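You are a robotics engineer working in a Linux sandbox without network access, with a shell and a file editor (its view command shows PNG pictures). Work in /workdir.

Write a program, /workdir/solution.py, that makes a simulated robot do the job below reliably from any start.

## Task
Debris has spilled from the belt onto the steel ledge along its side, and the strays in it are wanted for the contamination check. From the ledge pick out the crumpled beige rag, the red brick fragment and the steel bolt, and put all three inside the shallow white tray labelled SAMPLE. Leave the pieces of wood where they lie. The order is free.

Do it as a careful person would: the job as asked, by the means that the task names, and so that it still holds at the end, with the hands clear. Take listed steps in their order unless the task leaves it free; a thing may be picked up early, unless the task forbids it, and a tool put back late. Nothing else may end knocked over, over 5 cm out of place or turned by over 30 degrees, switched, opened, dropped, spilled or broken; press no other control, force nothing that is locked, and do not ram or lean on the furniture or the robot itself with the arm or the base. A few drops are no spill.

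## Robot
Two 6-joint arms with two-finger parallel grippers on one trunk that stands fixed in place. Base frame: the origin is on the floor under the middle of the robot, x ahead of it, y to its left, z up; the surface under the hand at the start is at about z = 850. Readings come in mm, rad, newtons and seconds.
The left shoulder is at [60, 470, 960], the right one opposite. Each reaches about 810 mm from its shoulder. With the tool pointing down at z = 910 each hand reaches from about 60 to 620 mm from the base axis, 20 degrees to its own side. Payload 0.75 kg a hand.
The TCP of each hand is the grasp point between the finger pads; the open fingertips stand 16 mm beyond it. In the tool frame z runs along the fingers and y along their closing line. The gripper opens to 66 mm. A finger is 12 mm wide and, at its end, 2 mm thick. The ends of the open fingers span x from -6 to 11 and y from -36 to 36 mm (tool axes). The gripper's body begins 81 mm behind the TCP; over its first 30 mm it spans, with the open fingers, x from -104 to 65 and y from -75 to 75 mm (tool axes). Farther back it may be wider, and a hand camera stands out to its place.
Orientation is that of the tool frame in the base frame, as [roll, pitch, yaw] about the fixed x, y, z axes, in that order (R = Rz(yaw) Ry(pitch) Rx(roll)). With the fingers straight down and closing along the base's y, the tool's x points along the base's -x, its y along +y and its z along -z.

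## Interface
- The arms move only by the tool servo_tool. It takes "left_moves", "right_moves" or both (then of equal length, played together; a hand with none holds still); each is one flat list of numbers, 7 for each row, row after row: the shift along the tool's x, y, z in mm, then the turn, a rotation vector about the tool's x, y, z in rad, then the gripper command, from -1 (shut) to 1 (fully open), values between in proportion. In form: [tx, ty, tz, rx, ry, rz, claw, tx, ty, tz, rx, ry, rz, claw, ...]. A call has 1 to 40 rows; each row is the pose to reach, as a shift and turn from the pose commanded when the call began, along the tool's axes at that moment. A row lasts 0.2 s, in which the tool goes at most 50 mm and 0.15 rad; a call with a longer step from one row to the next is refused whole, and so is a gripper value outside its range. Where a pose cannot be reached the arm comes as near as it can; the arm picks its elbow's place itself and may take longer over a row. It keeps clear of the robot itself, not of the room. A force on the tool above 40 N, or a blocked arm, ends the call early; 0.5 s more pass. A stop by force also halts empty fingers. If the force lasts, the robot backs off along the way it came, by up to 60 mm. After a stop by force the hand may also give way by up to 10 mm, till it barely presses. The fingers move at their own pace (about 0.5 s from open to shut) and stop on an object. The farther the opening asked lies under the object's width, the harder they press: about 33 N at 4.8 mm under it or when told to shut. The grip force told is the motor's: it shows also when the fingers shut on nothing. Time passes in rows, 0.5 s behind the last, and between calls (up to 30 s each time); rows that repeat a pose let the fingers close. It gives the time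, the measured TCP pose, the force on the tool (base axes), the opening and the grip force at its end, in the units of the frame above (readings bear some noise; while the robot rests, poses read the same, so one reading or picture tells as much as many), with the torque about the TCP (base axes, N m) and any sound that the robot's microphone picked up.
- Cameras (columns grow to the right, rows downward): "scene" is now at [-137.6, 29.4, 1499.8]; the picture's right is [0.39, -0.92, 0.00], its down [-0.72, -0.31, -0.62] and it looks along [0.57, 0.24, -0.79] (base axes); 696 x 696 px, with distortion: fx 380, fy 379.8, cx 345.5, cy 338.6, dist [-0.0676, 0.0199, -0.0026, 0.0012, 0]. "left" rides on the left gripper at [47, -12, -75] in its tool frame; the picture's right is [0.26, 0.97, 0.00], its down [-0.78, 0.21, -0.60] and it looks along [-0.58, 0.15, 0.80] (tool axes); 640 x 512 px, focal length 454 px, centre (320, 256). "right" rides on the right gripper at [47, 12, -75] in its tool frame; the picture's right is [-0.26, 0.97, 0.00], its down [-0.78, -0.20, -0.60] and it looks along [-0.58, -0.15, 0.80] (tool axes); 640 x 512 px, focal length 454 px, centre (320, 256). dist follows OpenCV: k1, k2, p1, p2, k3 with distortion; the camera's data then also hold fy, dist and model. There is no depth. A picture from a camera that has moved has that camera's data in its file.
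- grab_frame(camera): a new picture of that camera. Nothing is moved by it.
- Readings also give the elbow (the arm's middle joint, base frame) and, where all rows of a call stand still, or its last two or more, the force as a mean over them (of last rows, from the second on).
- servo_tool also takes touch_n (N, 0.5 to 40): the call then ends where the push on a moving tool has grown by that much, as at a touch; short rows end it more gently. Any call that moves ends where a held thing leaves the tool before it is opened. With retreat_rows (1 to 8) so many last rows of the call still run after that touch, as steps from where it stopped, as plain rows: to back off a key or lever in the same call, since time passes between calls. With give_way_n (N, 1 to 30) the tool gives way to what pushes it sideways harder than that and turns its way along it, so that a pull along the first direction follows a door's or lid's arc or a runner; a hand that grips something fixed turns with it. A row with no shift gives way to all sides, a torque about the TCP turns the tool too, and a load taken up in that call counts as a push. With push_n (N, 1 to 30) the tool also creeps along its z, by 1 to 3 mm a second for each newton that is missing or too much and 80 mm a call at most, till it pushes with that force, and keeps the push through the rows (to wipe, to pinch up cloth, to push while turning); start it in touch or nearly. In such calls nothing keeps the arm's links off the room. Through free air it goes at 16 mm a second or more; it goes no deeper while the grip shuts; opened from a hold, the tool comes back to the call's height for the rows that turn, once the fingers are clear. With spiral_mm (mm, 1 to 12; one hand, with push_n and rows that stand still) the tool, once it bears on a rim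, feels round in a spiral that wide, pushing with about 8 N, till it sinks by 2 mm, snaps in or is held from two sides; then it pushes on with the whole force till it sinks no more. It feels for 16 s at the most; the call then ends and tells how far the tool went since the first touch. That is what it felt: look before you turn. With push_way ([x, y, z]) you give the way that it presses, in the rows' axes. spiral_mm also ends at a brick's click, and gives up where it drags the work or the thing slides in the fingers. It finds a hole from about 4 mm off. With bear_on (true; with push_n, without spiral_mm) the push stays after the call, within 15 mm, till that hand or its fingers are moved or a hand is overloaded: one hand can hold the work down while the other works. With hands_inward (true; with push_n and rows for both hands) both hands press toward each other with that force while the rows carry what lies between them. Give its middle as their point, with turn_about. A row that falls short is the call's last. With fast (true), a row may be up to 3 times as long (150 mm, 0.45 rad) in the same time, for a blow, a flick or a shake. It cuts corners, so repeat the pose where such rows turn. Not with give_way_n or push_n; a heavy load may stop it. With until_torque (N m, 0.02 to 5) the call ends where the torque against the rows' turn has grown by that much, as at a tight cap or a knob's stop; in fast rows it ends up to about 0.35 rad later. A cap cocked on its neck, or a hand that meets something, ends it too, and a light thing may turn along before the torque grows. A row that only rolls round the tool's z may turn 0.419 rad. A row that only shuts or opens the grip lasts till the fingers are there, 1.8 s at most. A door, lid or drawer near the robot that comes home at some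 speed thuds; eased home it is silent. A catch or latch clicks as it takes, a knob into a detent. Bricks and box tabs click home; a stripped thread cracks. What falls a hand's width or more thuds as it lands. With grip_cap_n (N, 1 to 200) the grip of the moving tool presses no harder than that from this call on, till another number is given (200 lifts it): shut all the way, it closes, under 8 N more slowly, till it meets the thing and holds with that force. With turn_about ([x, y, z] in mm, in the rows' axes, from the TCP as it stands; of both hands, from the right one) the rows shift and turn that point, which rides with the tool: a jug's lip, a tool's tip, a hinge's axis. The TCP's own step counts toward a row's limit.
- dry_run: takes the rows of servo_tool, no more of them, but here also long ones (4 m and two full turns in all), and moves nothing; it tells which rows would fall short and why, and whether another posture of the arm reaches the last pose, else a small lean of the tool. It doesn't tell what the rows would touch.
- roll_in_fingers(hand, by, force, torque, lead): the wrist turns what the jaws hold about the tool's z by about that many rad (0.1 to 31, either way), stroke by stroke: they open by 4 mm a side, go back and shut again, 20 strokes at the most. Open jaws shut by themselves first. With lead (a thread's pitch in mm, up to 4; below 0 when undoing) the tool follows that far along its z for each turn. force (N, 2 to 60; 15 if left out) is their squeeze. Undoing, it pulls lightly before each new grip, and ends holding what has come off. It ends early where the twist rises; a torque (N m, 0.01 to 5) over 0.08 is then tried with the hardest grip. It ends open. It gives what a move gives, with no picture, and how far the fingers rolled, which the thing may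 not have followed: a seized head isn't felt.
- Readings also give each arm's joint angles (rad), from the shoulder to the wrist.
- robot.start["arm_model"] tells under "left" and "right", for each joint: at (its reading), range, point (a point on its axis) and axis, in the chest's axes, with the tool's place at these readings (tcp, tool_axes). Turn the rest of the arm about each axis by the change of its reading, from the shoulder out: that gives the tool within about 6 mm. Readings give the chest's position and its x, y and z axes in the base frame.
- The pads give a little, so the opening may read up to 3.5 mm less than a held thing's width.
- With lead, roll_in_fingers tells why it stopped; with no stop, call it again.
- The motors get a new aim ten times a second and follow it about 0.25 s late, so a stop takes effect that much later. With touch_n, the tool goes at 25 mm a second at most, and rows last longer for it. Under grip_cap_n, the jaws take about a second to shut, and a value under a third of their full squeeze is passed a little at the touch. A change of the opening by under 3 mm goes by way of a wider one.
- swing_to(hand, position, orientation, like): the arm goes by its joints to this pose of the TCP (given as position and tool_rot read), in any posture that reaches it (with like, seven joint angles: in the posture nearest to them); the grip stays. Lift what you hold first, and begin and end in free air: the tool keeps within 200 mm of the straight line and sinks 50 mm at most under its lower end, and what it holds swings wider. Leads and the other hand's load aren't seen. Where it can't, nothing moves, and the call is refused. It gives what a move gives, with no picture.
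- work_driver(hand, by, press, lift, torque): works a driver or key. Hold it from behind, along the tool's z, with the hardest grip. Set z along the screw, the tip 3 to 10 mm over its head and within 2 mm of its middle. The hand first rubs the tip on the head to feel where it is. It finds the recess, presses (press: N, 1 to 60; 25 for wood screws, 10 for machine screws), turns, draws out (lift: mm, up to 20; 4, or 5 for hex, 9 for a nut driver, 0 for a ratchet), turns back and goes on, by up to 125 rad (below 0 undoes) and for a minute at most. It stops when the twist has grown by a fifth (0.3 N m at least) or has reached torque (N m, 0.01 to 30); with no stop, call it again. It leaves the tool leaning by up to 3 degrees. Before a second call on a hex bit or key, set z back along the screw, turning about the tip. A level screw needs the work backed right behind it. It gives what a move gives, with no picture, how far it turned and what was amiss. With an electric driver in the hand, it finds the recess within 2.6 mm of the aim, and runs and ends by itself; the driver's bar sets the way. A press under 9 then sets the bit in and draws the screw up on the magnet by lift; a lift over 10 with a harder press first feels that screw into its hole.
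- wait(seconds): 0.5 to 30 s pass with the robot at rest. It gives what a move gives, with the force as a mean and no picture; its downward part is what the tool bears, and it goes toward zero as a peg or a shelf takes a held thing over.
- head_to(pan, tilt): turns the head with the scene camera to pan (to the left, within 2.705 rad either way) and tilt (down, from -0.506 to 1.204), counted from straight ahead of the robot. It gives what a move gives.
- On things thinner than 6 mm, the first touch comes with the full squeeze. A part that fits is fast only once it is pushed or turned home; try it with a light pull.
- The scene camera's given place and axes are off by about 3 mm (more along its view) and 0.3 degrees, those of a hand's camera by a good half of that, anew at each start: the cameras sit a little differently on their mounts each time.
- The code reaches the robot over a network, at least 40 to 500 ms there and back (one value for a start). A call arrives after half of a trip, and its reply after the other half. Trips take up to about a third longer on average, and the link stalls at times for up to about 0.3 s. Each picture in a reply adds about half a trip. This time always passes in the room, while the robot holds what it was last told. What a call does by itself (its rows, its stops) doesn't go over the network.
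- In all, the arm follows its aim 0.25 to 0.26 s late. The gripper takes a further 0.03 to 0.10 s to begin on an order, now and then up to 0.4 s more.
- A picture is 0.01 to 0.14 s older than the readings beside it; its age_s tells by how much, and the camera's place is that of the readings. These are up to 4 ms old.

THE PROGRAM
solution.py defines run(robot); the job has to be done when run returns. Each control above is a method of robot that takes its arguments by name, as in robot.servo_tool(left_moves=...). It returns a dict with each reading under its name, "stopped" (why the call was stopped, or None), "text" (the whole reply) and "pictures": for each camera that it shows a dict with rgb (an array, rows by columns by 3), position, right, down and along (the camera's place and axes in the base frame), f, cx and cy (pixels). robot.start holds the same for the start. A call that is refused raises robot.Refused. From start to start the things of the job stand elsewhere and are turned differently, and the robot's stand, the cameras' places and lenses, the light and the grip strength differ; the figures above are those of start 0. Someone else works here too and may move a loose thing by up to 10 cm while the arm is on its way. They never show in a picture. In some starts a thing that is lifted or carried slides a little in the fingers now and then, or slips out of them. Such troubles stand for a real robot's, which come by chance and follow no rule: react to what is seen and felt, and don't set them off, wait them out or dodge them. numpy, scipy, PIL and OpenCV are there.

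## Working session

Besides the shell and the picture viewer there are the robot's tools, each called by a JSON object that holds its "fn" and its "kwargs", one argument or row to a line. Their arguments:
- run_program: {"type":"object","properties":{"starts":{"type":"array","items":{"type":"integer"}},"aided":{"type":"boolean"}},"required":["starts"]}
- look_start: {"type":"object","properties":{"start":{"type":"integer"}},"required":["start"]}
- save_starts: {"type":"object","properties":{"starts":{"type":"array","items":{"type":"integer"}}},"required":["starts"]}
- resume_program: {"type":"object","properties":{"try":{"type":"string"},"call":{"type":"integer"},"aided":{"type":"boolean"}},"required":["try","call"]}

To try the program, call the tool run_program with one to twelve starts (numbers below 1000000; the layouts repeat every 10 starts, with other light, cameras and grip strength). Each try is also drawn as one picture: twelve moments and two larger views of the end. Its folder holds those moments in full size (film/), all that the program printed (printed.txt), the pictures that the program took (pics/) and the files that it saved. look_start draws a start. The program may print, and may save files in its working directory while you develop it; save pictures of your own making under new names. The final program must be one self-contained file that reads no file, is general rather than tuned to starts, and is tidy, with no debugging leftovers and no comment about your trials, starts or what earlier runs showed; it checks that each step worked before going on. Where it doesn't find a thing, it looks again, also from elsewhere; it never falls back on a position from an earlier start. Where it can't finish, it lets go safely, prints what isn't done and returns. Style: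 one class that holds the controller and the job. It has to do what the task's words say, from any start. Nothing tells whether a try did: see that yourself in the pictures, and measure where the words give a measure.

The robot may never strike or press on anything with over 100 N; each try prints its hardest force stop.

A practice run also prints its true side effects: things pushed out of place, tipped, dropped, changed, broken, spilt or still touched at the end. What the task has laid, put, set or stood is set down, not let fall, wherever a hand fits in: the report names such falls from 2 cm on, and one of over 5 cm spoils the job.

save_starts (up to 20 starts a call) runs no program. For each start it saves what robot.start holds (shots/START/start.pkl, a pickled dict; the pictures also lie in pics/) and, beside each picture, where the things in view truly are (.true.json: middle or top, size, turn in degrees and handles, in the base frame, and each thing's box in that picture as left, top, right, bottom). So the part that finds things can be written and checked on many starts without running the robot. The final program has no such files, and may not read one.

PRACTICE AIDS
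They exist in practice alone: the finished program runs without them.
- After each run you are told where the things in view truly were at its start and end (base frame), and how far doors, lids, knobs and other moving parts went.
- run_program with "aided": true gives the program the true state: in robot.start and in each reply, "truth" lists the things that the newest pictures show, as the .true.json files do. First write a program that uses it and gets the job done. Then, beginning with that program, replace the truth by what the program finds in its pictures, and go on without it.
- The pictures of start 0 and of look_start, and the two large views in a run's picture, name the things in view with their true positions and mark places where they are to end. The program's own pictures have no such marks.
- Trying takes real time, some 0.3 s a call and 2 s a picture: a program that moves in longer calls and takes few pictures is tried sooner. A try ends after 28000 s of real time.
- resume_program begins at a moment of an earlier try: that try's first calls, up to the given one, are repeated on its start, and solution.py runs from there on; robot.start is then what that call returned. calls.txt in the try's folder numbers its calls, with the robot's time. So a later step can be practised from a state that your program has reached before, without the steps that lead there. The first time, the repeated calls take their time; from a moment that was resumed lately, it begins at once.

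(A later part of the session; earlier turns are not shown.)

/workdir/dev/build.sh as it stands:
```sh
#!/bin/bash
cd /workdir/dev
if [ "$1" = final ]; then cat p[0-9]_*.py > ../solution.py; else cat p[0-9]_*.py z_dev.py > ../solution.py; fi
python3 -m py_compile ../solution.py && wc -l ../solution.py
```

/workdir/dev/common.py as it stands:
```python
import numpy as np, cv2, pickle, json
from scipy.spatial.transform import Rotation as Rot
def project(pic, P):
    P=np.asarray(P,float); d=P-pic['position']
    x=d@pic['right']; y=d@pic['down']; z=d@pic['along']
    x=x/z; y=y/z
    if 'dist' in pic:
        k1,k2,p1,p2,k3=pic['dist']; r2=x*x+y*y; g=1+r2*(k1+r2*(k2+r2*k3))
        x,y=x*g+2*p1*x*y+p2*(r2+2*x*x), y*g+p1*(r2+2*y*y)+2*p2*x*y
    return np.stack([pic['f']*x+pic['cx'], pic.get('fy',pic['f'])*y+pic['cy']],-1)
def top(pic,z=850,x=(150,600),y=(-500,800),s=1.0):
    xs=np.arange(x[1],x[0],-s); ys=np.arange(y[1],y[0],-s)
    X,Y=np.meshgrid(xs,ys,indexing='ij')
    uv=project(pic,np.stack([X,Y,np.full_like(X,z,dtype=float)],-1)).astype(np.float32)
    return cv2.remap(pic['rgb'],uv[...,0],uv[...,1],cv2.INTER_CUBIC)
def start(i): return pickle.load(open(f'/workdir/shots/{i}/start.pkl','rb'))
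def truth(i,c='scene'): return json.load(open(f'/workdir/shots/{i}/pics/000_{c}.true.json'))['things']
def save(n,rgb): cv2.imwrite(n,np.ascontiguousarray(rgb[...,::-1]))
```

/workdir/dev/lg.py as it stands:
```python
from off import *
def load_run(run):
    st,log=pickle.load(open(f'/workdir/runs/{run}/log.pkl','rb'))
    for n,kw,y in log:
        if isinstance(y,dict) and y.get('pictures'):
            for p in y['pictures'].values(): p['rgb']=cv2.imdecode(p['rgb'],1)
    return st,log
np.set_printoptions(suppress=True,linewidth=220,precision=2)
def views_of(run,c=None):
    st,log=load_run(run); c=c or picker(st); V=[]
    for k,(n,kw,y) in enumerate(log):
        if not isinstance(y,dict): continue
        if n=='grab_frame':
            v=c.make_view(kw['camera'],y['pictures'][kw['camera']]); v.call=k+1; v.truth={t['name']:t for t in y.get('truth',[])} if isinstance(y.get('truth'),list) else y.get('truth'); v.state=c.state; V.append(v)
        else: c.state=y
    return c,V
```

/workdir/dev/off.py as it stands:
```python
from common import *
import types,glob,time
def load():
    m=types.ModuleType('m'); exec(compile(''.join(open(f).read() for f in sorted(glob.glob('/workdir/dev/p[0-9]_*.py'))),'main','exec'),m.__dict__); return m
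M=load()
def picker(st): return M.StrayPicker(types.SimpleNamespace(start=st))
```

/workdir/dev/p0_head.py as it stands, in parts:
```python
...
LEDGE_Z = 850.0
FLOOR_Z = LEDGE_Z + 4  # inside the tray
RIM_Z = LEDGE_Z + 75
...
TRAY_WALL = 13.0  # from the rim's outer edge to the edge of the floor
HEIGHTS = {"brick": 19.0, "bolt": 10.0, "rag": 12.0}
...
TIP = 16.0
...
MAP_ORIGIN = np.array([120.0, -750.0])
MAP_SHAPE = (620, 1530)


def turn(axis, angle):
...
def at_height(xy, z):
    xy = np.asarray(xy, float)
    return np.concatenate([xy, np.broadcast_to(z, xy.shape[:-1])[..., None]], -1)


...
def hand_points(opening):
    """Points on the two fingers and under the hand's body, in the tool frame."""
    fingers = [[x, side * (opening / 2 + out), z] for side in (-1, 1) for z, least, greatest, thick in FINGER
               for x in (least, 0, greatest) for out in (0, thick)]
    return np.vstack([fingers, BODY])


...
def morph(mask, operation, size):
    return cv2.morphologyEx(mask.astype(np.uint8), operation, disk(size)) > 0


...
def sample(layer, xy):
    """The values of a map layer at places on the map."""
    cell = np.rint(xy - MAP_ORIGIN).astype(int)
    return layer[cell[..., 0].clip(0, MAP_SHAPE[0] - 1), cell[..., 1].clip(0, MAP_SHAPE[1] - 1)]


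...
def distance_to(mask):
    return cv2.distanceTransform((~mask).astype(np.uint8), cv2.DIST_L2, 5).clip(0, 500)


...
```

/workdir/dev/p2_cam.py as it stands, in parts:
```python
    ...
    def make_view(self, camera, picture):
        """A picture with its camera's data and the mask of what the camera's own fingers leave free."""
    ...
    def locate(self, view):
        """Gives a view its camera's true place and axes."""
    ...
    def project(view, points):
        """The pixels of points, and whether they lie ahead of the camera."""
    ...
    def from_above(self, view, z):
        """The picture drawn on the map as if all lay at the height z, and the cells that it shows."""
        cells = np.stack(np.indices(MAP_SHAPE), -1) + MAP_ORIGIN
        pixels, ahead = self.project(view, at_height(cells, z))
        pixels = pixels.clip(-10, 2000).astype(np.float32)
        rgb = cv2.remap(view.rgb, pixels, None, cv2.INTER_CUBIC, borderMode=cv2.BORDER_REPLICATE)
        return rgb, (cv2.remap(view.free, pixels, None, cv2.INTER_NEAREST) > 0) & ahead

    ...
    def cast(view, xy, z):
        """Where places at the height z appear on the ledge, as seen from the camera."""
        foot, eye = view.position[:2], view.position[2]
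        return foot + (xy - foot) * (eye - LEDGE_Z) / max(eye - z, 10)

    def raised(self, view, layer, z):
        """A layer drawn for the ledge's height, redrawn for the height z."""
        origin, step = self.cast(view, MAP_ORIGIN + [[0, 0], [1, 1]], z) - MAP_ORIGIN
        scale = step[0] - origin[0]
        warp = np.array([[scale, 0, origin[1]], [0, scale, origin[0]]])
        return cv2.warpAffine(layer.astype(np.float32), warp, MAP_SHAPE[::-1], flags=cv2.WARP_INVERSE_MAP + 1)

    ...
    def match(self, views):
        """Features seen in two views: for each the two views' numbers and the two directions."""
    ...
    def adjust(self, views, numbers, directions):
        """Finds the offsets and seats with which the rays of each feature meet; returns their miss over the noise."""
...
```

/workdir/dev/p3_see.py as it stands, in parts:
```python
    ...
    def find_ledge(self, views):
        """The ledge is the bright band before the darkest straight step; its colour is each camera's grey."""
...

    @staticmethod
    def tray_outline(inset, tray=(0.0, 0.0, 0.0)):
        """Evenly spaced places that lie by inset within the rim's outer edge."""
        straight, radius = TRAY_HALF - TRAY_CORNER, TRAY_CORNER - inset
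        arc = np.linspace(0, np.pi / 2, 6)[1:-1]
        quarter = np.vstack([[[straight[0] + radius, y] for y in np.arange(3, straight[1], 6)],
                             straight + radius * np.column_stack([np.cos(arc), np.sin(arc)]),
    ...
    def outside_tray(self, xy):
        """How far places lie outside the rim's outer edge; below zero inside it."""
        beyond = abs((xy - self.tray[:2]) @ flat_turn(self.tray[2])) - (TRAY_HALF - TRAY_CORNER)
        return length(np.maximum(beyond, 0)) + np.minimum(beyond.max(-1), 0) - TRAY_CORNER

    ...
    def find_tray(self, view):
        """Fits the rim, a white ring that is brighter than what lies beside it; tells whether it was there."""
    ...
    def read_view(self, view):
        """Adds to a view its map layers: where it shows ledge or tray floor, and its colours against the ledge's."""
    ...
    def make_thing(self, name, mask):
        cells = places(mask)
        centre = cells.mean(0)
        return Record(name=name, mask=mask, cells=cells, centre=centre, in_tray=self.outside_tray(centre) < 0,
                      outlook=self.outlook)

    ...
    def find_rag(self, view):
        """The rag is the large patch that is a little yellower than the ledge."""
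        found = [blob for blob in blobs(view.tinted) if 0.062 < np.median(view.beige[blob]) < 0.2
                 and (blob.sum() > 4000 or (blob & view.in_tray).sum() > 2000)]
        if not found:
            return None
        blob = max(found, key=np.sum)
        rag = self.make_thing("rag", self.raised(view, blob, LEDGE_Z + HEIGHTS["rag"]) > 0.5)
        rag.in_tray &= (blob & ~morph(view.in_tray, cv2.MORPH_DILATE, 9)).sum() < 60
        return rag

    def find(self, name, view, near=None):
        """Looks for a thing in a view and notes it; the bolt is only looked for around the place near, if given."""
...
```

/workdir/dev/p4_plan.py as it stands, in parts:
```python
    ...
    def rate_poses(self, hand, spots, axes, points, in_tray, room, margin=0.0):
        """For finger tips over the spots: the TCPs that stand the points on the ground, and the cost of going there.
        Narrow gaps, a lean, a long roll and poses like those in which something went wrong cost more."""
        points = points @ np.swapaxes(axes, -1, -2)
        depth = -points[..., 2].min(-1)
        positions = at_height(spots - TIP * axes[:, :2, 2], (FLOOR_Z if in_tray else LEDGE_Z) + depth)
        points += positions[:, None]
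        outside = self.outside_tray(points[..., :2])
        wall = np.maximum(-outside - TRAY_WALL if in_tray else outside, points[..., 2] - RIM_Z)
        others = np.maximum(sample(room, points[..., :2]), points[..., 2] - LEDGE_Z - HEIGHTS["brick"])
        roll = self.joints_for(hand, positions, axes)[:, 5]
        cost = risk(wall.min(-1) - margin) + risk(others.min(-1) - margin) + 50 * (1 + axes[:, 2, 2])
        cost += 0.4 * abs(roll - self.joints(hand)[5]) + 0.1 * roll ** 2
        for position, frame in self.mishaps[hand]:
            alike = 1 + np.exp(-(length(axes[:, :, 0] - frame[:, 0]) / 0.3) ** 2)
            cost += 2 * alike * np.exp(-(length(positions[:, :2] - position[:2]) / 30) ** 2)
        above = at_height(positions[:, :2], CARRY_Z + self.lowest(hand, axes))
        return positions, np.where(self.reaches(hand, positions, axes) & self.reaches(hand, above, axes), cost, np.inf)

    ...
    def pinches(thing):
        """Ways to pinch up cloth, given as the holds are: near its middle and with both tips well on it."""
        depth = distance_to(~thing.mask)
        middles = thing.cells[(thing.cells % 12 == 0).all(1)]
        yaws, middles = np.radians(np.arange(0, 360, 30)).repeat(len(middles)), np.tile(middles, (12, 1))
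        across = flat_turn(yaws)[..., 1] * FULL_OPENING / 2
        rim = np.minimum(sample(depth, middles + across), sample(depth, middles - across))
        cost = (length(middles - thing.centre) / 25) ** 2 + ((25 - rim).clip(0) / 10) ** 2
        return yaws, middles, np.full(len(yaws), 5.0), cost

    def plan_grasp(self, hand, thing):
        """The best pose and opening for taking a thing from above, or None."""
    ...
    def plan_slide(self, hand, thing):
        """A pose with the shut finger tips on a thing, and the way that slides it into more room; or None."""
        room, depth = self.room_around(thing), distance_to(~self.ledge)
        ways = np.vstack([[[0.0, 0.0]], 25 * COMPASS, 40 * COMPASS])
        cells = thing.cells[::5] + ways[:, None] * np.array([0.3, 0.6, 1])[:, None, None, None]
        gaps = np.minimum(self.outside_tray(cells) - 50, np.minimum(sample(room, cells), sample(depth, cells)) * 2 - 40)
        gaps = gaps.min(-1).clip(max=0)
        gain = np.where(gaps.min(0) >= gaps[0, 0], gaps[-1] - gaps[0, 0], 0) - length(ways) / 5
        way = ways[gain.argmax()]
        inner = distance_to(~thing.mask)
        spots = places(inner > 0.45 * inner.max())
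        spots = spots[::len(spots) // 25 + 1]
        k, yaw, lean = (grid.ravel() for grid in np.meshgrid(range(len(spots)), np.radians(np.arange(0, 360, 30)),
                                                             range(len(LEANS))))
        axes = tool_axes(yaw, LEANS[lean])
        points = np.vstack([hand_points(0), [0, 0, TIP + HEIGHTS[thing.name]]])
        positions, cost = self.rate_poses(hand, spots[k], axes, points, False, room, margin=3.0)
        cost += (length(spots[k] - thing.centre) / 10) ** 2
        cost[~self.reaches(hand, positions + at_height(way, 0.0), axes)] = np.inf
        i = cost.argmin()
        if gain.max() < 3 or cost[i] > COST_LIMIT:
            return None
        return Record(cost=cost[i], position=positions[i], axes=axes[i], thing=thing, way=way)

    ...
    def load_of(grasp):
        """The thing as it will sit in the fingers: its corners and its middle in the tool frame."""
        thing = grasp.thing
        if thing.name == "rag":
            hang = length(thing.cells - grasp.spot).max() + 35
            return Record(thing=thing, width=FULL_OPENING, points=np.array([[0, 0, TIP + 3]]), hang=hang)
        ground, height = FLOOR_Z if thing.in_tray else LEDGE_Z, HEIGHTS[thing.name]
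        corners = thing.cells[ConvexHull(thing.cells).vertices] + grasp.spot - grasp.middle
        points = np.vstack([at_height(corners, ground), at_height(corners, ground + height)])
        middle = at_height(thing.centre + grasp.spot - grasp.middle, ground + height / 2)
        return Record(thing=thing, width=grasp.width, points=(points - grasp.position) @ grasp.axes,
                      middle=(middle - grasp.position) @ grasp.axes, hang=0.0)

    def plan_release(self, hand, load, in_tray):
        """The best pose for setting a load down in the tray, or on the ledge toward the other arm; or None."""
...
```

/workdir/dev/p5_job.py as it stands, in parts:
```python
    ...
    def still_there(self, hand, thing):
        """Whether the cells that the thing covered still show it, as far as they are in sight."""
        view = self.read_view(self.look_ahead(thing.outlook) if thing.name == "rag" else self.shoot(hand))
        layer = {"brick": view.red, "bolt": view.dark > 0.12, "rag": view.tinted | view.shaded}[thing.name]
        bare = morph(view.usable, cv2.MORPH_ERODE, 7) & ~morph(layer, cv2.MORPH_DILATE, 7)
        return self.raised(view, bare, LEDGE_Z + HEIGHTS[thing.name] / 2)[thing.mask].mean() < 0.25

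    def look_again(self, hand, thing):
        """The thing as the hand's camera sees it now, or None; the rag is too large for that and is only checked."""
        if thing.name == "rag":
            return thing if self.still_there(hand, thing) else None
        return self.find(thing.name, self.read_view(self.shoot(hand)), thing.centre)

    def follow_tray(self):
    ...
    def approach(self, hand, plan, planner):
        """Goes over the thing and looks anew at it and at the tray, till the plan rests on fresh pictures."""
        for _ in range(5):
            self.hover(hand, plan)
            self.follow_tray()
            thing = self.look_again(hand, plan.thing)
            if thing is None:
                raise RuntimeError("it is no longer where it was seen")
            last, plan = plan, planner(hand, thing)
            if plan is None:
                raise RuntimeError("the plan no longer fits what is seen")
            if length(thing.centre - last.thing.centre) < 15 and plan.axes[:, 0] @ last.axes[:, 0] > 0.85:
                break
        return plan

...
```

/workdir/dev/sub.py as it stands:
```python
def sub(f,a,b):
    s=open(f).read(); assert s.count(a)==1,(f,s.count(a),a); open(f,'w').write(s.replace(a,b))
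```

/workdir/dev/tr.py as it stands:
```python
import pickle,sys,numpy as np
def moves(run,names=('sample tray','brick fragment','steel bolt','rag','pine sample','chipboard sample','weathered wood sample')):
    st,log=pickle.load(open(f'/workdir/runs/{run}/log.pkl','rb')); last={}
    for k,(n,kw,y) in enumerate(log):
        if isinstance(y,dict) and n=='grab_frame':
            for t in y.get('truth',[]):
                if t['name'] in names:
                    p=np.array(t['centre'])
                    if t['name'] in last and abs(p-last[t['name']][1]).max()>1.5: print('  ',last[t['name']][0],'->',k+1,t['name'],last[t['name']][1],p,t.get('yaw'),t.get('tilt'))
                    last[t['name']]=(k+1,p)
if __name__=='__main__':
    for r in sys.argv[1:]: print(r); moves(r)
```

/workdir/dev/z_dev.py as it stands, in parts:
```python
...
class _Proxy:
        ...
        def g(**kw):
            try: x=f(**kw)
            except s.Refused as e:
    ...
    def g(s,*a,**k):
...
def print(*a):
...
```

```bash
cd /workdir/dev; grep -c inject ../solution.py; sed -n '/injected drop rag/,$p' ../runs/014_start24/trace.txt | grep -vE 'find (brick|bolt)|plan_grasp right|plan_release' | head -75 | cut -c1-130; echo; sed -n '/injected drop rag/,$p' ../runs/014_start21/trace.txt | grep -E 'rag|plan_grasp left|lower|grip' | cut -c1-130; python3 tr.py 014_start21 014_start24 | grep -E 'start|rag|tray'
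```

```text
0
>> injected drop rag
[229 517s] move left [ 345.  210. 1127.] miss [ 0.5 -0.6 -1.8] 0.3deg F [-13.  12. -12.]
>> The rag: the fingers are empty
[230 518s] grip left 16 -> 16.2 at [ 344.5  208.4 1125.5]
[234 526s] find_tray True [343.0, 154.0, 1.62] fit 0.00
[234 526s] find rag scene [374.1 332.9] n16971 in False
[234 526s] plan_grasp left c3.2 p[384. 363. 867.] lean 9 ytilt 0 roll -1.4 op 66.0 w 5 off [0. 0.]
[236 537s] move left [384. 409. 970.] miss [-2.  -0.3 -0.9] 0.5deg F [-0. -0.  6.]
[237 538s] grip left 66 -> 65.9 at [382.4 408.  967.9]
[238 538s] find_tray True [343.0, 154.0, 1.62] fit 0.00
[239 538s] still_there True
[239 538s] plan_grasp left c3.2 p[396. 363. 867.] lean 9 ytilt 0 roll -1.4 op 66.0 w 5 off [0. 0.]
[240 542s] grip left 66 -> 65.9 at [382.2 407.9 967.4]
[241 545s] move left [396. 363. 970.] miss [ 2.3 -0.4  0.7] 0.4deg F [-13.   5.  -5.]
[242 546s] move left [396. 363. 957.] miss [ 0.7 -0.8  1. ] 0.3deg F [2. 1. 7.]
[243 548s] move left [396. 363. 942.] miss [ 0.4 -0.4 -1.5] 0.2deg F [ 3. -0.  7.]
[244 549s] move left [396. 363. 931.] miss [-1.7 -1.   0.5] 0.2deg F [ 2. -0.  7.]
[245 551s] move left [396. 363. 925.] miss [-0.6 -0.1 -0.5] 0.2deg F [ 0. -1.  6.]
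[246 551s] still_there True
[247 554s] move left [396. 363. 919.] miss [ 0.1  1.  -0.2] 0.2deg F [ 3. -1.  7.] low
[248 556s] move left [396. 363. 913.] miss [-0.  -0.7  0.1] 0.2deg F [1. 1. 5.] low
[249 557s] move left [396. 363. 907.] miss [ 0.6 -0.5  0.7] 0.3deg F [1. 0. 7.] low
[250 559s] move left [396. 363. 901.] miss [-0.5 -0.1 -0.2] 0.2deg F [2. 0. 7.] low
[251 561s] move left [396. 363. 895.] miss [ 0.2 -1.   0.1] 0.3deg F [ 0. -0.  6.] low
[252 562s] move left [396. 363. 889.] miss [ 0.2 -1.1  0.3] 0.4deg F [ 3. -0.  7.] low
[253 564s] move left [396. 363. 883.] miss [ 0.5 -0.6  0.3] 0.3deg F [ 2. -0.  6.] low
[254 566s] move left [396. 363. 877.] miss [ 0.2 -0.5  0.7] 0.2deg F [3. 1. 6.] low
[255 567s] move left [396. 363. 871.] miss [ 0.8 -1.2  1. ] 0.3deg F [ 2. -1.  7.] low
[256 569s] move left [396. 363. 868.] miss [ 0.  -0.3  0.2] 0.2deg F [ 2. -2.  6.] low
[257 570s] move left [396. 363. 865.] miss [ 0.6 -0.2  1.4] 0.3deg F [-0.  0. 12.] low
[258 572s] move left [396. 363. 862.] miss [ 0.8 -0.1  4.3] 0.3deg F [ 7. -1. 22.] low
[259 573s] lower left left -1.2 at [396.7 362.4 866. ]
>> The rag: stopped in row 1 (left hand): the force on the tool passed its limit at 40 N (the readings are from after the stop); t
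[261 575s] grip left 66 -> 65.8 at [394.6 363.  866.4]
[262 578s] move left [395. 363. 970.] miss [ 0.9 -1.5  4.5] 0.4deg F [ 0. -1. -9.]
[266 586s] find_tray True [343.0, 154.0, 1.62] fit 0.00
[266 586s] find rag scene [374.8 333.2] n16817 in False
[266 586s] plan_grasp left c6.0 p[384. 363. 867.] lean 9 ytilt -0 roll 1.8 op 66.0 w 5 off [0. 0.]
[268 598s] move left [384. 350. 970.] miss [-3.8  2.1 -3.8] 1.0deg F [-10.   4.  -1.]
[269 598s] find_tray True [343.0, 154.0, 1.62] fit 0.00
[270 598s] still_there True
[270 598s] plan_grasp left c5.3 p[384. 363. 867.] lean 9 ytilt -0 roll 1.8 op 66.0 w 5 off [0. 0.]
[271 603s] grip left 66 -> 65.8 at [380.9 351.  966.3]
[272 605s] move left [384. 363. 970.] miss [ 1.3  0.3 -0.1] 0.2deg F [ 7. -2. -6.]
[273 606s] move left [384. 363. 957.] miss [1.7 0.8 1.2] 0.3deg F [ 2. -1.  7.]
[274 608s] move left [384. 363. 942.] miss [ 0.1 -1.4  1.4] 0.4deg F [3. 1. 7.]
[275 610s] move left [384. 363. 931.] miss [-1.2  0.3 -2.1] 0.2deg F [ 3. -2.  7.]
[276 611s] move left [384. 363. 925.] miss [-0.2  0.1  0.2] 0.4deg F [-2.  1.  5.]
[277 611s] still_there True
[278 615s] move left [384. 363. 919.] miss [ 0.5  0.7 -1.4] 0.2deg F [ 3. -0.  5.] low
[279 616s] move left [384. 363. 913.] miss [0.8 0.4 0.6] 0.1deg F [ 0. -1.  6.] low
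[280 618s] move left [384. 363. 907.] miss [1.  0.3 1. ] 0.1deg F [ 3. -0.  6.] low
[281 620s] move left [384. 363. 901.] miss [ 0.8  0.6 -0.2] 0.2deg F [2. 1. 7.] low
[282 621s] move left [384. 363. 895.] miss [ 0.8 -0.   0.4] 0.3deg F [ 3. -0.  7.] low
[283 623s] move left [384. 363. 889.] miss [ 1.1 -0.1  0.7] 0.2deg F [ 2. -0.  6.] low
[284 625s] move left [384. 363. 883.] miss [ 1.3 -0.1  1.2] 0.3deg F [3. 0. 7.] low
[285 626s] move left [384. 363. 877.] miss [0.9 0.3 0.2] 0.4deg F [ 2. -1.  6.] low
[286 628s] move left [384. 363. 871.] miss [ 1.3  0.2 -0.2] 0.2deg F [ 2. -1.  8.] low
[287 630s] move left [384. 363. 868.] miss [1.5 1.  0. ] 0.1deg F [ 3. -1.  6.] low
[288 631s] move left [384. 363. 865.] miss [0.4 1.1 0.5] 0.3deg F [3. 0. 7.] low
[289 632s] move left [384. 363. 862.] miss [0.4 1.1 3. ] 0.2deg F [-2.  2. 14.] low
[290 634s] move left [384. 363. 859.] miss [0.6 1.1 6. ] 0.2deg F [-4.  4. 22.] low
[291 636s] lower left left -1.8 at [384.7 363.7 865. ]
>> The rag: stopped in row 1 (left hand): the force on the tool passed its limit at 40 N (the readings are from after the stop); t
[293 638s] grip left 66 -> 65.6 at [382.1 363.9 865.2]
[294 641s] move left [382. 364. 970.] miss [ 2.2 -0.2  4.9] 0.6deg F [  0.  -1. -10.]
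[298 650s] find_tray True [343.0, 154.0, 1.62] fit 0.00
[298 650s] find rag scene [373.2 332.7] n16705 in False
[298 650s] plan_grasp left c8.0 p[372. 372. 866.] lean 0 ytilt 0 roll -1.2 op 66.0 w 5 off [0. 0.]
[300 661s] move left [372. 402. 969.] miss [-2.1 -1.4 -1.7] 0.3deg F [3. 0. 8.]
[301 661s] find_tray True [343.0, 154.0, 1.62] fit 0.00
[302 661s] still_there True
[302 661s] plan_grasp left c7.5 p[372. 372. 866.] lean 0 ytilt 0 roll -1.2 op 66.0 w 5 off [0. 0.]
[303 665s] grip left 66 -> 65.6 at [369.5 400.4 966.2]
[304 667s] move left [372. 372. 969.] miss [ 1.4  0.1 -0.2] 0.3deg F [-12.   4.  -5.]

>> injected drop rag
>> The rag: the fingers are empty
[223 533s] grip left 16 -> 16.2 at [ 346.   194.6 1126. ]
[227 542s] find rag scene [367.1 325.2] n16185 in False
[227 542s] plan_grasp left c2.6 p[372. 349. 867.] lean 5 ytilt 0 roll -1.3 op 66.0 w 5 off [0. 0.]
[230 556s] grip left 66 -> 66.3 at [370.5 386.  967.6]
[232 556s] plan_grasp left c2.1 p[372. 349. 867.] lean 5 ytilt 0 roll -1.3 op 66.0 w 5 off [0. 0.]
[233 561s] grip left 66 -> 66.3 at [370.2 385.9 967. ]
[252 595s] lower left left -0.0 at [372.8 349.3 866.5]
[253 601s] grip left 0 -> 0.8 at [372.3 348.5 866.4]
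>> The rag: the fingers are empty
[256 609s] grip left 16 -> 16.8 at [ 366.1  349.5 1146.6]
[260 617s] find rag scene [388.4 386.1] n12101 in False
[260 617s] plan_grasp left c0.8 p[384. 396. 866.] lean 0 ytilt 0 roll -0.9 op 66.0 w 5 off [0. 0.]
[263 630s] grip left 66 -> 66.1 at [367.8 422.1 966.4]
[265 630s] plan_grasp left c0.5 p[396. 396. 866.] lean 0 ytilt 0 roll -0.9 op 66.0 w 5 off [0. 0.]
[266 635s] grip left 66 -> 66.1 at [367.7 422.1 965.4]
[284 669s] lower left left 1.8 at [397.8 396.1 867.8]
[285 671s] grip left 0 -> 4.1 at [397.9 394.6 867.8]
[303 714s] lower left left 0.7 at [315.  194.1 873.7]
[304 715s] grip left 66 -> 66.1 at [314.6 194.5 873.7]
[310 728s] find rag scene [291.1 181. ] n8857 in True
>> The brick, the bolt and the rag are in the tray.
014_start21
   54 -> 78 brick fragment [262. -90. 859.] [269. -68. 859.] 126.0 0
   91 -> 106 brick fragment [269. -68. 859.] [289.  45. 965.] 118.0 4
   106 -> 125 brick fragment [289.  45. 965.] [288.  46. 863.] 119.0 0
   166 -> 188 brick fragment [288.  46. 863.] [286.  41. 863.] 119.0 0
   166 -> 188 sample tray [324. 149. 887.] [322. 143. 887.] 91.0 0
   203 -> 227 rag [353. 448. 861.] [323. 315. 900.] None None
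   239 -> 260 rag [323. 315. 900.] [365. 359. 867.] None None
   272 -> 289 rag [365. 359. 867.] [ 298.  181. 1088.] None None
   289 -> 310 rag [ 298.  181. 1088.] [277. 186. 868.] None None
014_start24
   56 -> 80 brick fragment [ 339. -120.  859.] [335. -92. 859.] 47.0 0
   93 -> 109 brick fragment [335. -92. 859.] [324.  56. 971.] -73.0 11
   109 -> 129 brick fragment [324.  56. 971.] [321.  57. 863.] -74.0 0
   109 -> 129 sample tray [343. 163. 887.] [339. 161. 887.] -87.0 0
   172 -> 194 brick fragment [321.  57. 863.] [321.  52. 863.] -74.0 0
   172 -> 194 sample tray [339. 161. 887.] [339. 157. 887.] -87.0 0
   209 -> 234 rag [353. 448. 861.] [323. 313. 912.] None None
   438 -> 458 rag [324. 314. 908.] [324. 310. 906.] None None
```

```bash
cd /workdir/dev; cat > t_v.py <<'E'
from lg import *
ims=[]
for run in ('014_start24','014_start21','013_start24'):
    c,V=views_of(run)
    cal=V[:13]; n,d=c.match(cal); c.adjust(cal,n,d)
    for v in V: c.locate(v)
    c.find_tray(V[13]); c.find_ledge([V[13]]+cal[1:])
    tr=open(f'/workdir/runs/{run}/trace.txt').read().split('injected drop rag')[1].split('\n')
    k=[int(l.split()[0][1:]) for l in tr if 'find rag' in l][0]
    v=[v for v in V if v.call==k][0]; c.find_tray(v); c.read_view(v)
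    rgb,_=c.from_above(v,850); rgb=rgb.copy()
    cv2.drawContours(rgb,cv2.findContours(v.tinted.astype(np.uint8),cv2.RETR_LIST,cv2.CHAIN_APPROX_NONE)[0],-1,(0,255,0),1)
    for p in c.tray_outline(0,c.tray)-M.MAP_ORIGIN: cv2.circle(rgb,(int(p[1]),int(p[0])),1,(255,0,255),-1)
    for l in tr:
        if ' lower left' in l:
            p=np.array(l.split('[')[-1].strip(']').split(),float)[:2]-M.MAP_ORIGIN; cv2.circle(rgb,(int(p[1]),int(p[0])),4,(255,0,0),-1)
    ims.append(cv2.resize(rgb[60:460,860:1280],None,fx=1.3,fy=1.3))
cv2.imwrite('/workdir/pics/draped.png',np.hstack(ims)[...,::-1])
E
OMP_NUM_THREADS=1 timeout 400 python3 t_v.py
```

```text
(no output)
```

View /workdir/pics/draped.png

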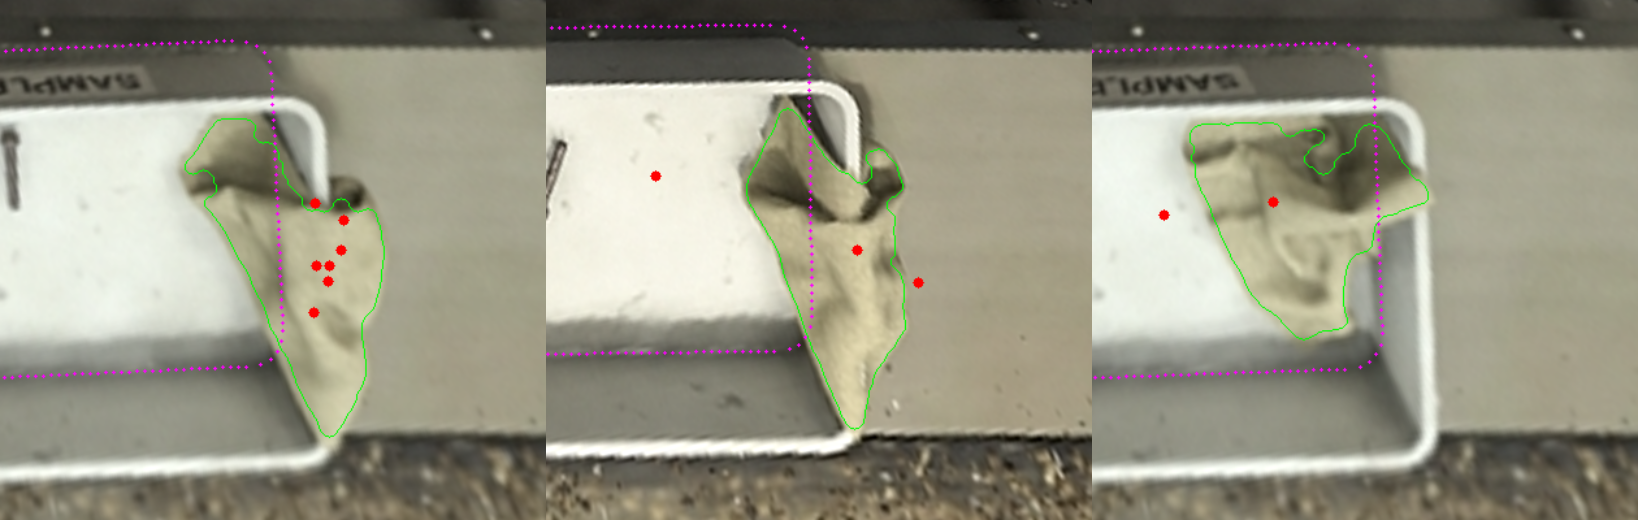

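```bash
cd /workdir/dev; python3 - <<'E'
import pickle,glob,numpy as np
for f in sorted(glob.glob('/workdir/runs/01[0-4]_*/log.pkl')):
    st,log=pickle.load(open(f,'rb')); last={'left':1,'right':1}; prev=None; out=[]
    for n,kw,y in log:
        if n=='servo_tool' and isinstance(y,dict):
            h='left' if 'left_moves' in kw else 'right'; c=kw[h+'_moves'][-1]
            if c==-1 and last[h]==1 and y[h+'_position'][1]>250 and y[h+'_position'][2]<900:
                out.append(f"F{np.linalg.norm(prev[h+'_contact_force']):.0f}->{np.linalg.norm(y[h+'_contact_force']):.0f} op{y[h+'_opening']:.1f}"+(' STOP' if y['stopped'] else ''))
            last[h]=c; prev=y
    print(f.split('/')[3],' | '.join(out))
E
grep -n 'in_tray' p4_plan.py p5_job.py | cut -c1-150
```

```text
010_start3 F12->19 op3.3
010_start4 F12->14 op3.1
010_start6 F16->16 op3.4
011_start10 F13->12 op3.8
011_start11 F12->15 op3.1
011_start12 F12->11 op4.4
011_start15 F10->11 op2.9
011_start17 F10->14 op2.5
011_start18 F15->14 op5.5
011_start19 F12->11 op3.8
012_start100 F11->11 op3.5
012_start101 F14->11 op3.7
012_start102 F15->15 op2.8
012_start103 F15->16 op3.7
012_start104 F13->11 op4.2
012_start105 F12->11 op4.3
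012_start106 F12->9 op1.9
012_start107 F12->11 op4.3
012_start108 F15->14 op3.7
012_start109 F14->11 op4.1
013_start21 F12->14 op3.4
013_start24 F14->10 op3.0 | F11->9 op3.6
013_start26 F12->13 op6.6
014_start21 F11->10 op3.3 | F17->13 op0.8 | F12->12 op4.1
014_start24 F16->16 op2.8 | F18->4 op56.8 STOP | F16->1 op54.8 STOP | F12->11 op0.0 | F14->15 op0.0 | F19->7 op41.9 STOP | F8->10 op0.0 | F26->7 op35.7 STOP
014_start26 F12->12 op5.7
p4_plan.py:11:    def rate_poses(self, hand, spots, axes, points, in_tray, room, margin=0.0):
p4_plan.py:16:        positions = at_height(spots - TIP * axes[:, :2, 2], (FLOOR_Z if in_tray else LEDGE_Z) + depth)
p4_plan.py:19:        wall = np.maximum(-outside - TRAY_WALL if in_tray else outside, points[..., 2] - RIM_Z)
p4_plan.py:59:        cloth, in_tray = thing.name == "rag", self.outside_tray(thing.centre) < 0
p4_plan.py:71:            positions, cost = self.rate_poses(hand, spots, axes, hand_points(opening), in_tray, room)
p4_plan.py:112:        ground, height = FLOOR_Z if thing.in_tray else LEDGE_Z, HEIGHTS[thing.name]
p4_plan.py:119:    def plan_release(self, hand, load, in_tray):
p4_plan.py:127:        if in_tray:
p4_plan.py:140:        positions, cost = self.rate_poses(hand, spots[k], axes, points, in_tray, room, margin=5.0)
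p4_plan.py:143:            cost += ((height - (FLOOR_Z if in_tray else LEDGE_Z)) / 6) ** 2
p4_plan.py:144:        if not in_tray:
p5_job.py:32:        for thing in [thing for thing in self.things.values() if thing.in_tray]:
p5_job.py:75:    def carry(self, hand, in_tray):
p5_job.py:78:            release = self.plan_release(hand, self.arms[hand].load, in_tray)
p5_job.py:87:    def set_down(self, hand, in_tray):
p5_job.py:90:        release = self.carry(hand, in_tray)
p5_job.py:153:            for in_tray in (True, False):
p5_job.py:156:                        self.set_down(hand, in_tray)
p5_job.py:190:            if known is not None and known.in_tray and self.outside_tray(known.centre) < -TRAY_WALL:
p5_job.py:214:        return [name for name in HEIGHTS if name not in self.things or not self.things[name].in_tray]
p5_job.py:219:        if not self.things[name].in_tray:
```

```bash
cd /workdir/dev; cp p[0-9]_*.py ../backup/; python3 - <<'E'
from sub import sub
sub('p0_head.py',"MAP_SHAPE = (620, 1530)\n","MAP_SHAPE = (620, 1530)\nMAP_CELLS = np.stack(np.indices(MAP_SHAPE), -1) + MAP_ORIGIN\n")
sub('p2_cam.py','''        cells = np.stack(np.indices(MAP_SHAPE), -1) + MAP_ORIGIN
        pixels, ahead = self.project(view, at_height(cells, z))''','''        pixels, ahead = self.project(view, at_height(MAP_CELLS, z))''')
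sub('p2_cam.py',"/ max(eye - z, 10)","/ np.maximum(eye - z, 10)")
sub('p3_see.py','''        """The rag is the large patch that is a little yellower than the ledge."""''',
'''        """The rag is the large patch that is a little yellower than the ledge. If it covers a part of the tray's rim,
        it is taken to slope down from there."""''')
sub('p3_see.py','''        rag = self.make_thing("rag", self.raised(view, blob, LEDGE_Z + HEIGHTS["rag"]) > 0.5)
        rag.in_tray &= (blob & ~morph(view.in_tray, cv2.MORPH_DILATE, 9)).sum() < 60
''','''        draped = sample(blob, self.cast(view, self.tray_outline(6, self.tray), RIM_Z)).sum() > 3
        z = np.maximum(draped * RIM_Z - 0.8 * abs(self.outside_tray(MAP_CELLS) + 4), LEDGE_Z + HEIGHTS["rag"])
        rag = self.make_thing("rag", sample(blob, self.cast(view, MAP_CELLS, z[..., None])))
        rag.draped, rag.outline = draped, blob
        rag.in_tray &= (blob & ~morph(view.in_tray, cv2.MORPH_DILATE, 9)).sum() < 60
''')
sub('p4_plan.py',"def rate_poses(self, hand, spots, axes, points, in_tray, room, margin=0.0):","def rate_poses(self, hand, spots, axes, points, room, margin=0.0):")
sub('p4_plan.py','''        depth = -points[..., 2].min(-1)
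        positions = at_height(spots - TIP * axes[:, :2, 2], (FLOOR_Z if in_tray else LEDGE_Z) + depth)
''','''        in_tray, depth = self.outside_tray(spots) < 0, -points[..., 2].min(-1)
        positions = at_height(spots - TIP * axes[:, :2, 2], np.where(in_tray, FLOOR_Z, LEDGE_Z) + depth)
''')
sub('p4_plan.py',"np.maximum(-outside - TRAY_WALL if in_tray else outside, points[..., 2] - RIM_Z)","np.maximum(np.where(in_tray[:, None], -outside - TRAY_WALL, outside), points[..., 2] - RIM_Z)")
sub('p4_plan.py','''    @staticmethod
    def pinches(thing):
        """Ways to pinch up cloth, given as the holds are: near its middle and with both tips well on it."""
        depth = distance_to(~thing.mask)
        middles = thing.cells[(thing.cells % 12 == 0).all(1)]
''','''    def pinches(self, thing):
        """Ways to pinch up cloth, given as the holds are: near its middle and with both tips well on it.
        Cloth that hangs over the rim is best taken inside the tray."""
        depth = distance_to(~thing.mask)
        middles = thing.cells[(thing.cells % 8 == 0).all(1) & (abs(self.outside_tray(thing.cells) + 6) > 17)]
''')
sub('p4_plan.py','''        return yaws, middles, np.full(len(yaws), 5.0), cost
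''','''        if thing.draped:
            cost = cost / 2 + 4 * (self.outside_tray(middles) > 0)
        return yaws, middles, np.full(len(yaws), 5.0), cost
''')
sub('p4_plan.py','''        cloth, in_tray = thing.name == "rag", self.outside_tray(thing.centre) < 0
''','''        cloth = thing.name == "rag"
''')
sub('p4_plan.py',"hand_points(opening), in_tray, room)","hand_points(opening), room)")
sub('p4_plan.py',"axes, points, False, room, margin=3.0)","axes, points, room, margin=3.0)")
sub('p4_plan.py',"axes, points, in_tray, room, margin=5.0)","axes, points, room, margin=5.0)")
sub('p4_plan.py',".max() + 35\n",".max() + (75 if thing.draped else 35)\n")
sub('p5_job.py','''        return self.raised(view, bare, LEDGE_Z + HEIGHTS[thing.name] / 2)[thing.mask].mean() < 0.25
''','''        if thing.name == "rag":
            return bare[thing.outline].mean() < 0.25
        return self.raised(view, bare, LEDGE_Z + HEIGHTS[thing.name] / 2)[thing.mask].mean() < 0.25
''')
E
./build.sh final; awk 'length>120{print FILENAME": "FNR": "length}' p[0-9]_*.py
cat > t_v.py <<'E'
from lg import *
ims=[]
for run in ('014_start24','014_start21','013_start24','013_start21','013_start26','012_start104'):
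    c,V=views_of(run)
    cal=V[:13]; n,d=c.match(cal); c.adjust(cal,n,d)
    for v in V: c.locate(v)
    c.find_tray(V[13]); c.find_ledge([V[13]]+cal[1:])
    tr=open(f'/workdir/runs/{run}/trace.txt').read().split('injected drop rag')[-1].split('\n')
    k=[int(l.split()[0][1:]) for l in tr if 'find rag' in l][0]
    v=[v for v in V if v.call==k][0]; c.find_tray(v); c.read_view(v); c.state=v.state
    th=c.find('rag',v); g=c.plan_grasp('left',th); r=c.plan_release('left',c.load_of(g),True)
    print(run,th.draped,th.centre,'true',v.truth and v.truth['rag']['centre'],'cost',round(g.cost,1),g.spot,round(c.outside_tray(g.spot)),'hang',round(c.load_of(g).hang),r and (round(r.cost,1),r.spot),flush=True)
    rgb,_=c.from_above(v,850); rgb=rgb.copy()
    cv2.drawContours(rgb,cv2.findContours(th.mask.astype(np.uint8),cv2.RETR_LIST,cv2.CHAIN_APPROX_NONE)[0],-1,(0,255,0),1)
    for p in c.tray_outline(0,c.tray)-M.MAP_ORIGIN: cv2.circle(rgb,(int(p[1]),int(p[0])),1,(255,0,255),-1)
    for s in (-33,33):
        p=g.spot+s*g.axes[:2,1]-M.MAP_ORIGIN; cv2.circle(rgb,(int(p[1]),int(p[0])),4,(255,0,0),-1)
    if v.truth:
        for q in v.truth['rag'].get('corners',[]): p=np.array(q[:2])-M.MAP_ORIGIN; cv2.circle(rgb,(int(p[1]),int(p[0])),3,(0,0,255),-1)
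    ims.append(rgb[60:460,880:1320])
cv2.imwrite('/workdir/pics/draped.png',np.vstack([np.hstack(ims[:3]),np.hstack(ims[3:])])[...,::-1])
E
OMP_NUM_THREADS=1 timeout 500 python3 t_v.py
```

```text
1077 ../solution.py
014_start24 True [344.31 321.32] true [323.0, 313.0, 912.0] cost 6.0 [304. 280.] -42 hang 233 (np.float64(0.1), array([345., 150.]))
014_start21 True [336.33 313.07] true [323.0, 315.0, 900.0] cost 6.1 [312. 280.] -33 hang 219 (np.float64(0.1), array([330., 150.]))
013_start24 False [334.75 264.08] true [309.0, 271.0, 875.0] cost 0.8 [336. 248.] -82 hang 150 (np.float64(0.1), array([345., 165.]))
013_start21 True [309.99 295.2 ] true [318.0, 310.0, 894.0] cost 3.1 [288. 272.] -44 hang 219 (np.float64(0.1), array([330., 150.]))
013_start26 True [350.1  299.95] true [347.0, 320.0, 875.0] cost 0.6 [352. 296.] -82 hang 246 (np.float64(0.0), array([345., 210.]))
012_start104 False [367.93 437.68] true None cost 0.1 [368. 440.] 105 hang 157 (np.float64(0.1), array([345., 165.]))
```

View /workdir/pics/draped.png

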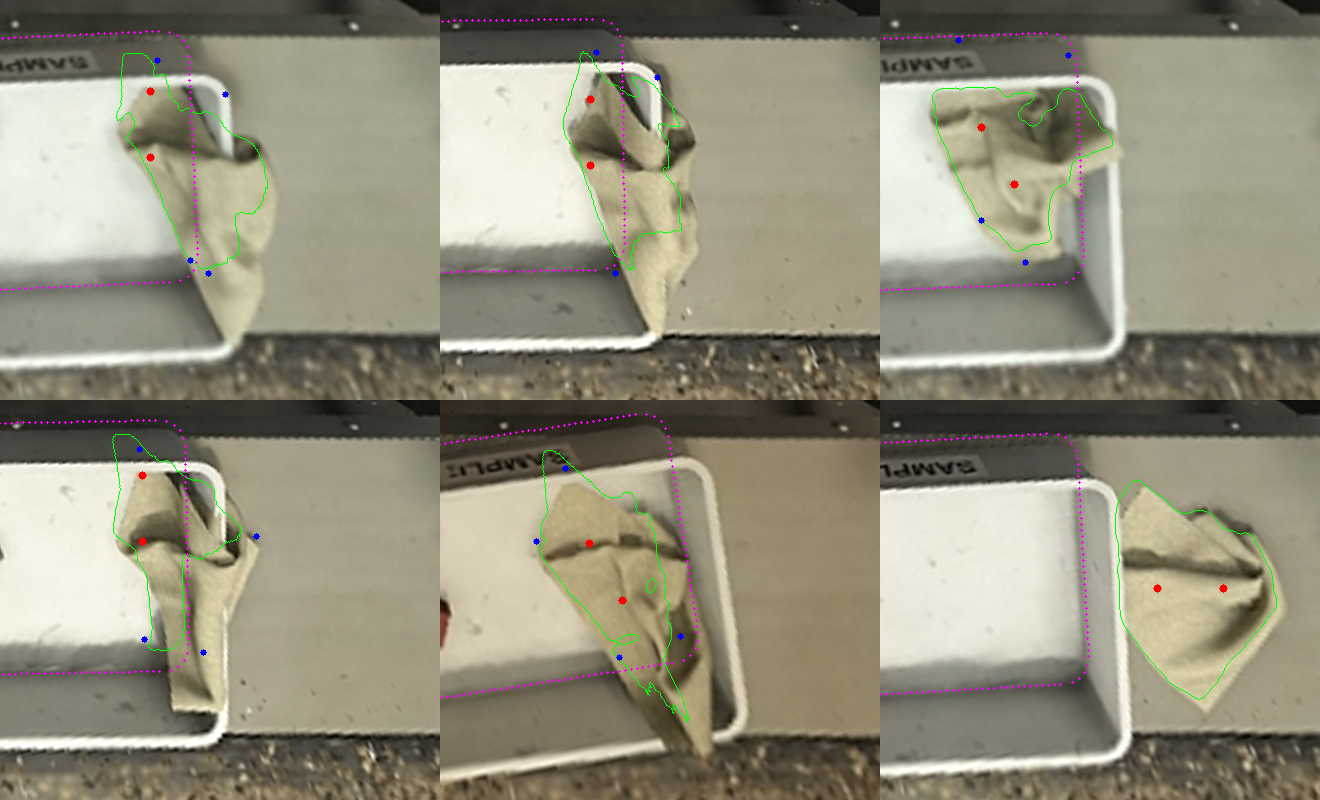

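```bash
cd /workdir/dev; ./build.sh; sed -n 226,236p ../runs/014_start24/calls.txt | cut -c1-120; sed -n 220,228p ../runs/014_start21/calls.txt | cut -c1-120; cat > t_drape0.py <<'E'
from off import *
import pickle
bad=0
for s in range(0,60,3):
    st=pickle.load(open(f'/workdir/shots/{s}/start.pkl','rb')); c=picker(st)
    v=c.make_view('scene',st['pictures']['scene'])
    if not c.find_tray(v): print(s,'no tray'); continue
    c.find_ledge([v]); c.read_view(v); th=c.find('rag',v)
    n=None if th is None else int(M.sample(th.outline,c.cast(v,c.tray_outline(6,c.tray),M.RIM_Z)).sum())
    print(s,n,end='; ',flush=True)
E
OMP_NUM_THREADS=1 timeout 400 python3 t_drape0.py
```

```text
1130 ../solution.py
226 509.9 s servo_tool
227 511.4 s servo_tool
228 512.9 s servo_tool
229 517.1 s servo_tool
230 518.4 s servo_tool
231 523.0 s servo_tool
232 525.1 s servo_tool
233 525.9 s swing_to
234 526.1 s grab_frame
235 534.7 s servo_tool
236 537.0 s servo_tool
220 525.5 s servo_tool
221 527.2 s servo_tool
222 531.9 s servo_tool
223 533.4 s servo_tool
224 538.3 s servo_tool
225 540.7 s servo_tool
226 541.8 s swing_to
227 542.1 s grab_frame
228 551.5 s servo_tool
0 0; 3 0; 6 0; 9 0; 12 0; 15 0; 18 0; 21 0; 24 0; 27 0; 30 0; 33 0; 36 0; 39 0; 42 0; 45 0; 48 0; 51 0; 54 0; 57 0; 
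```

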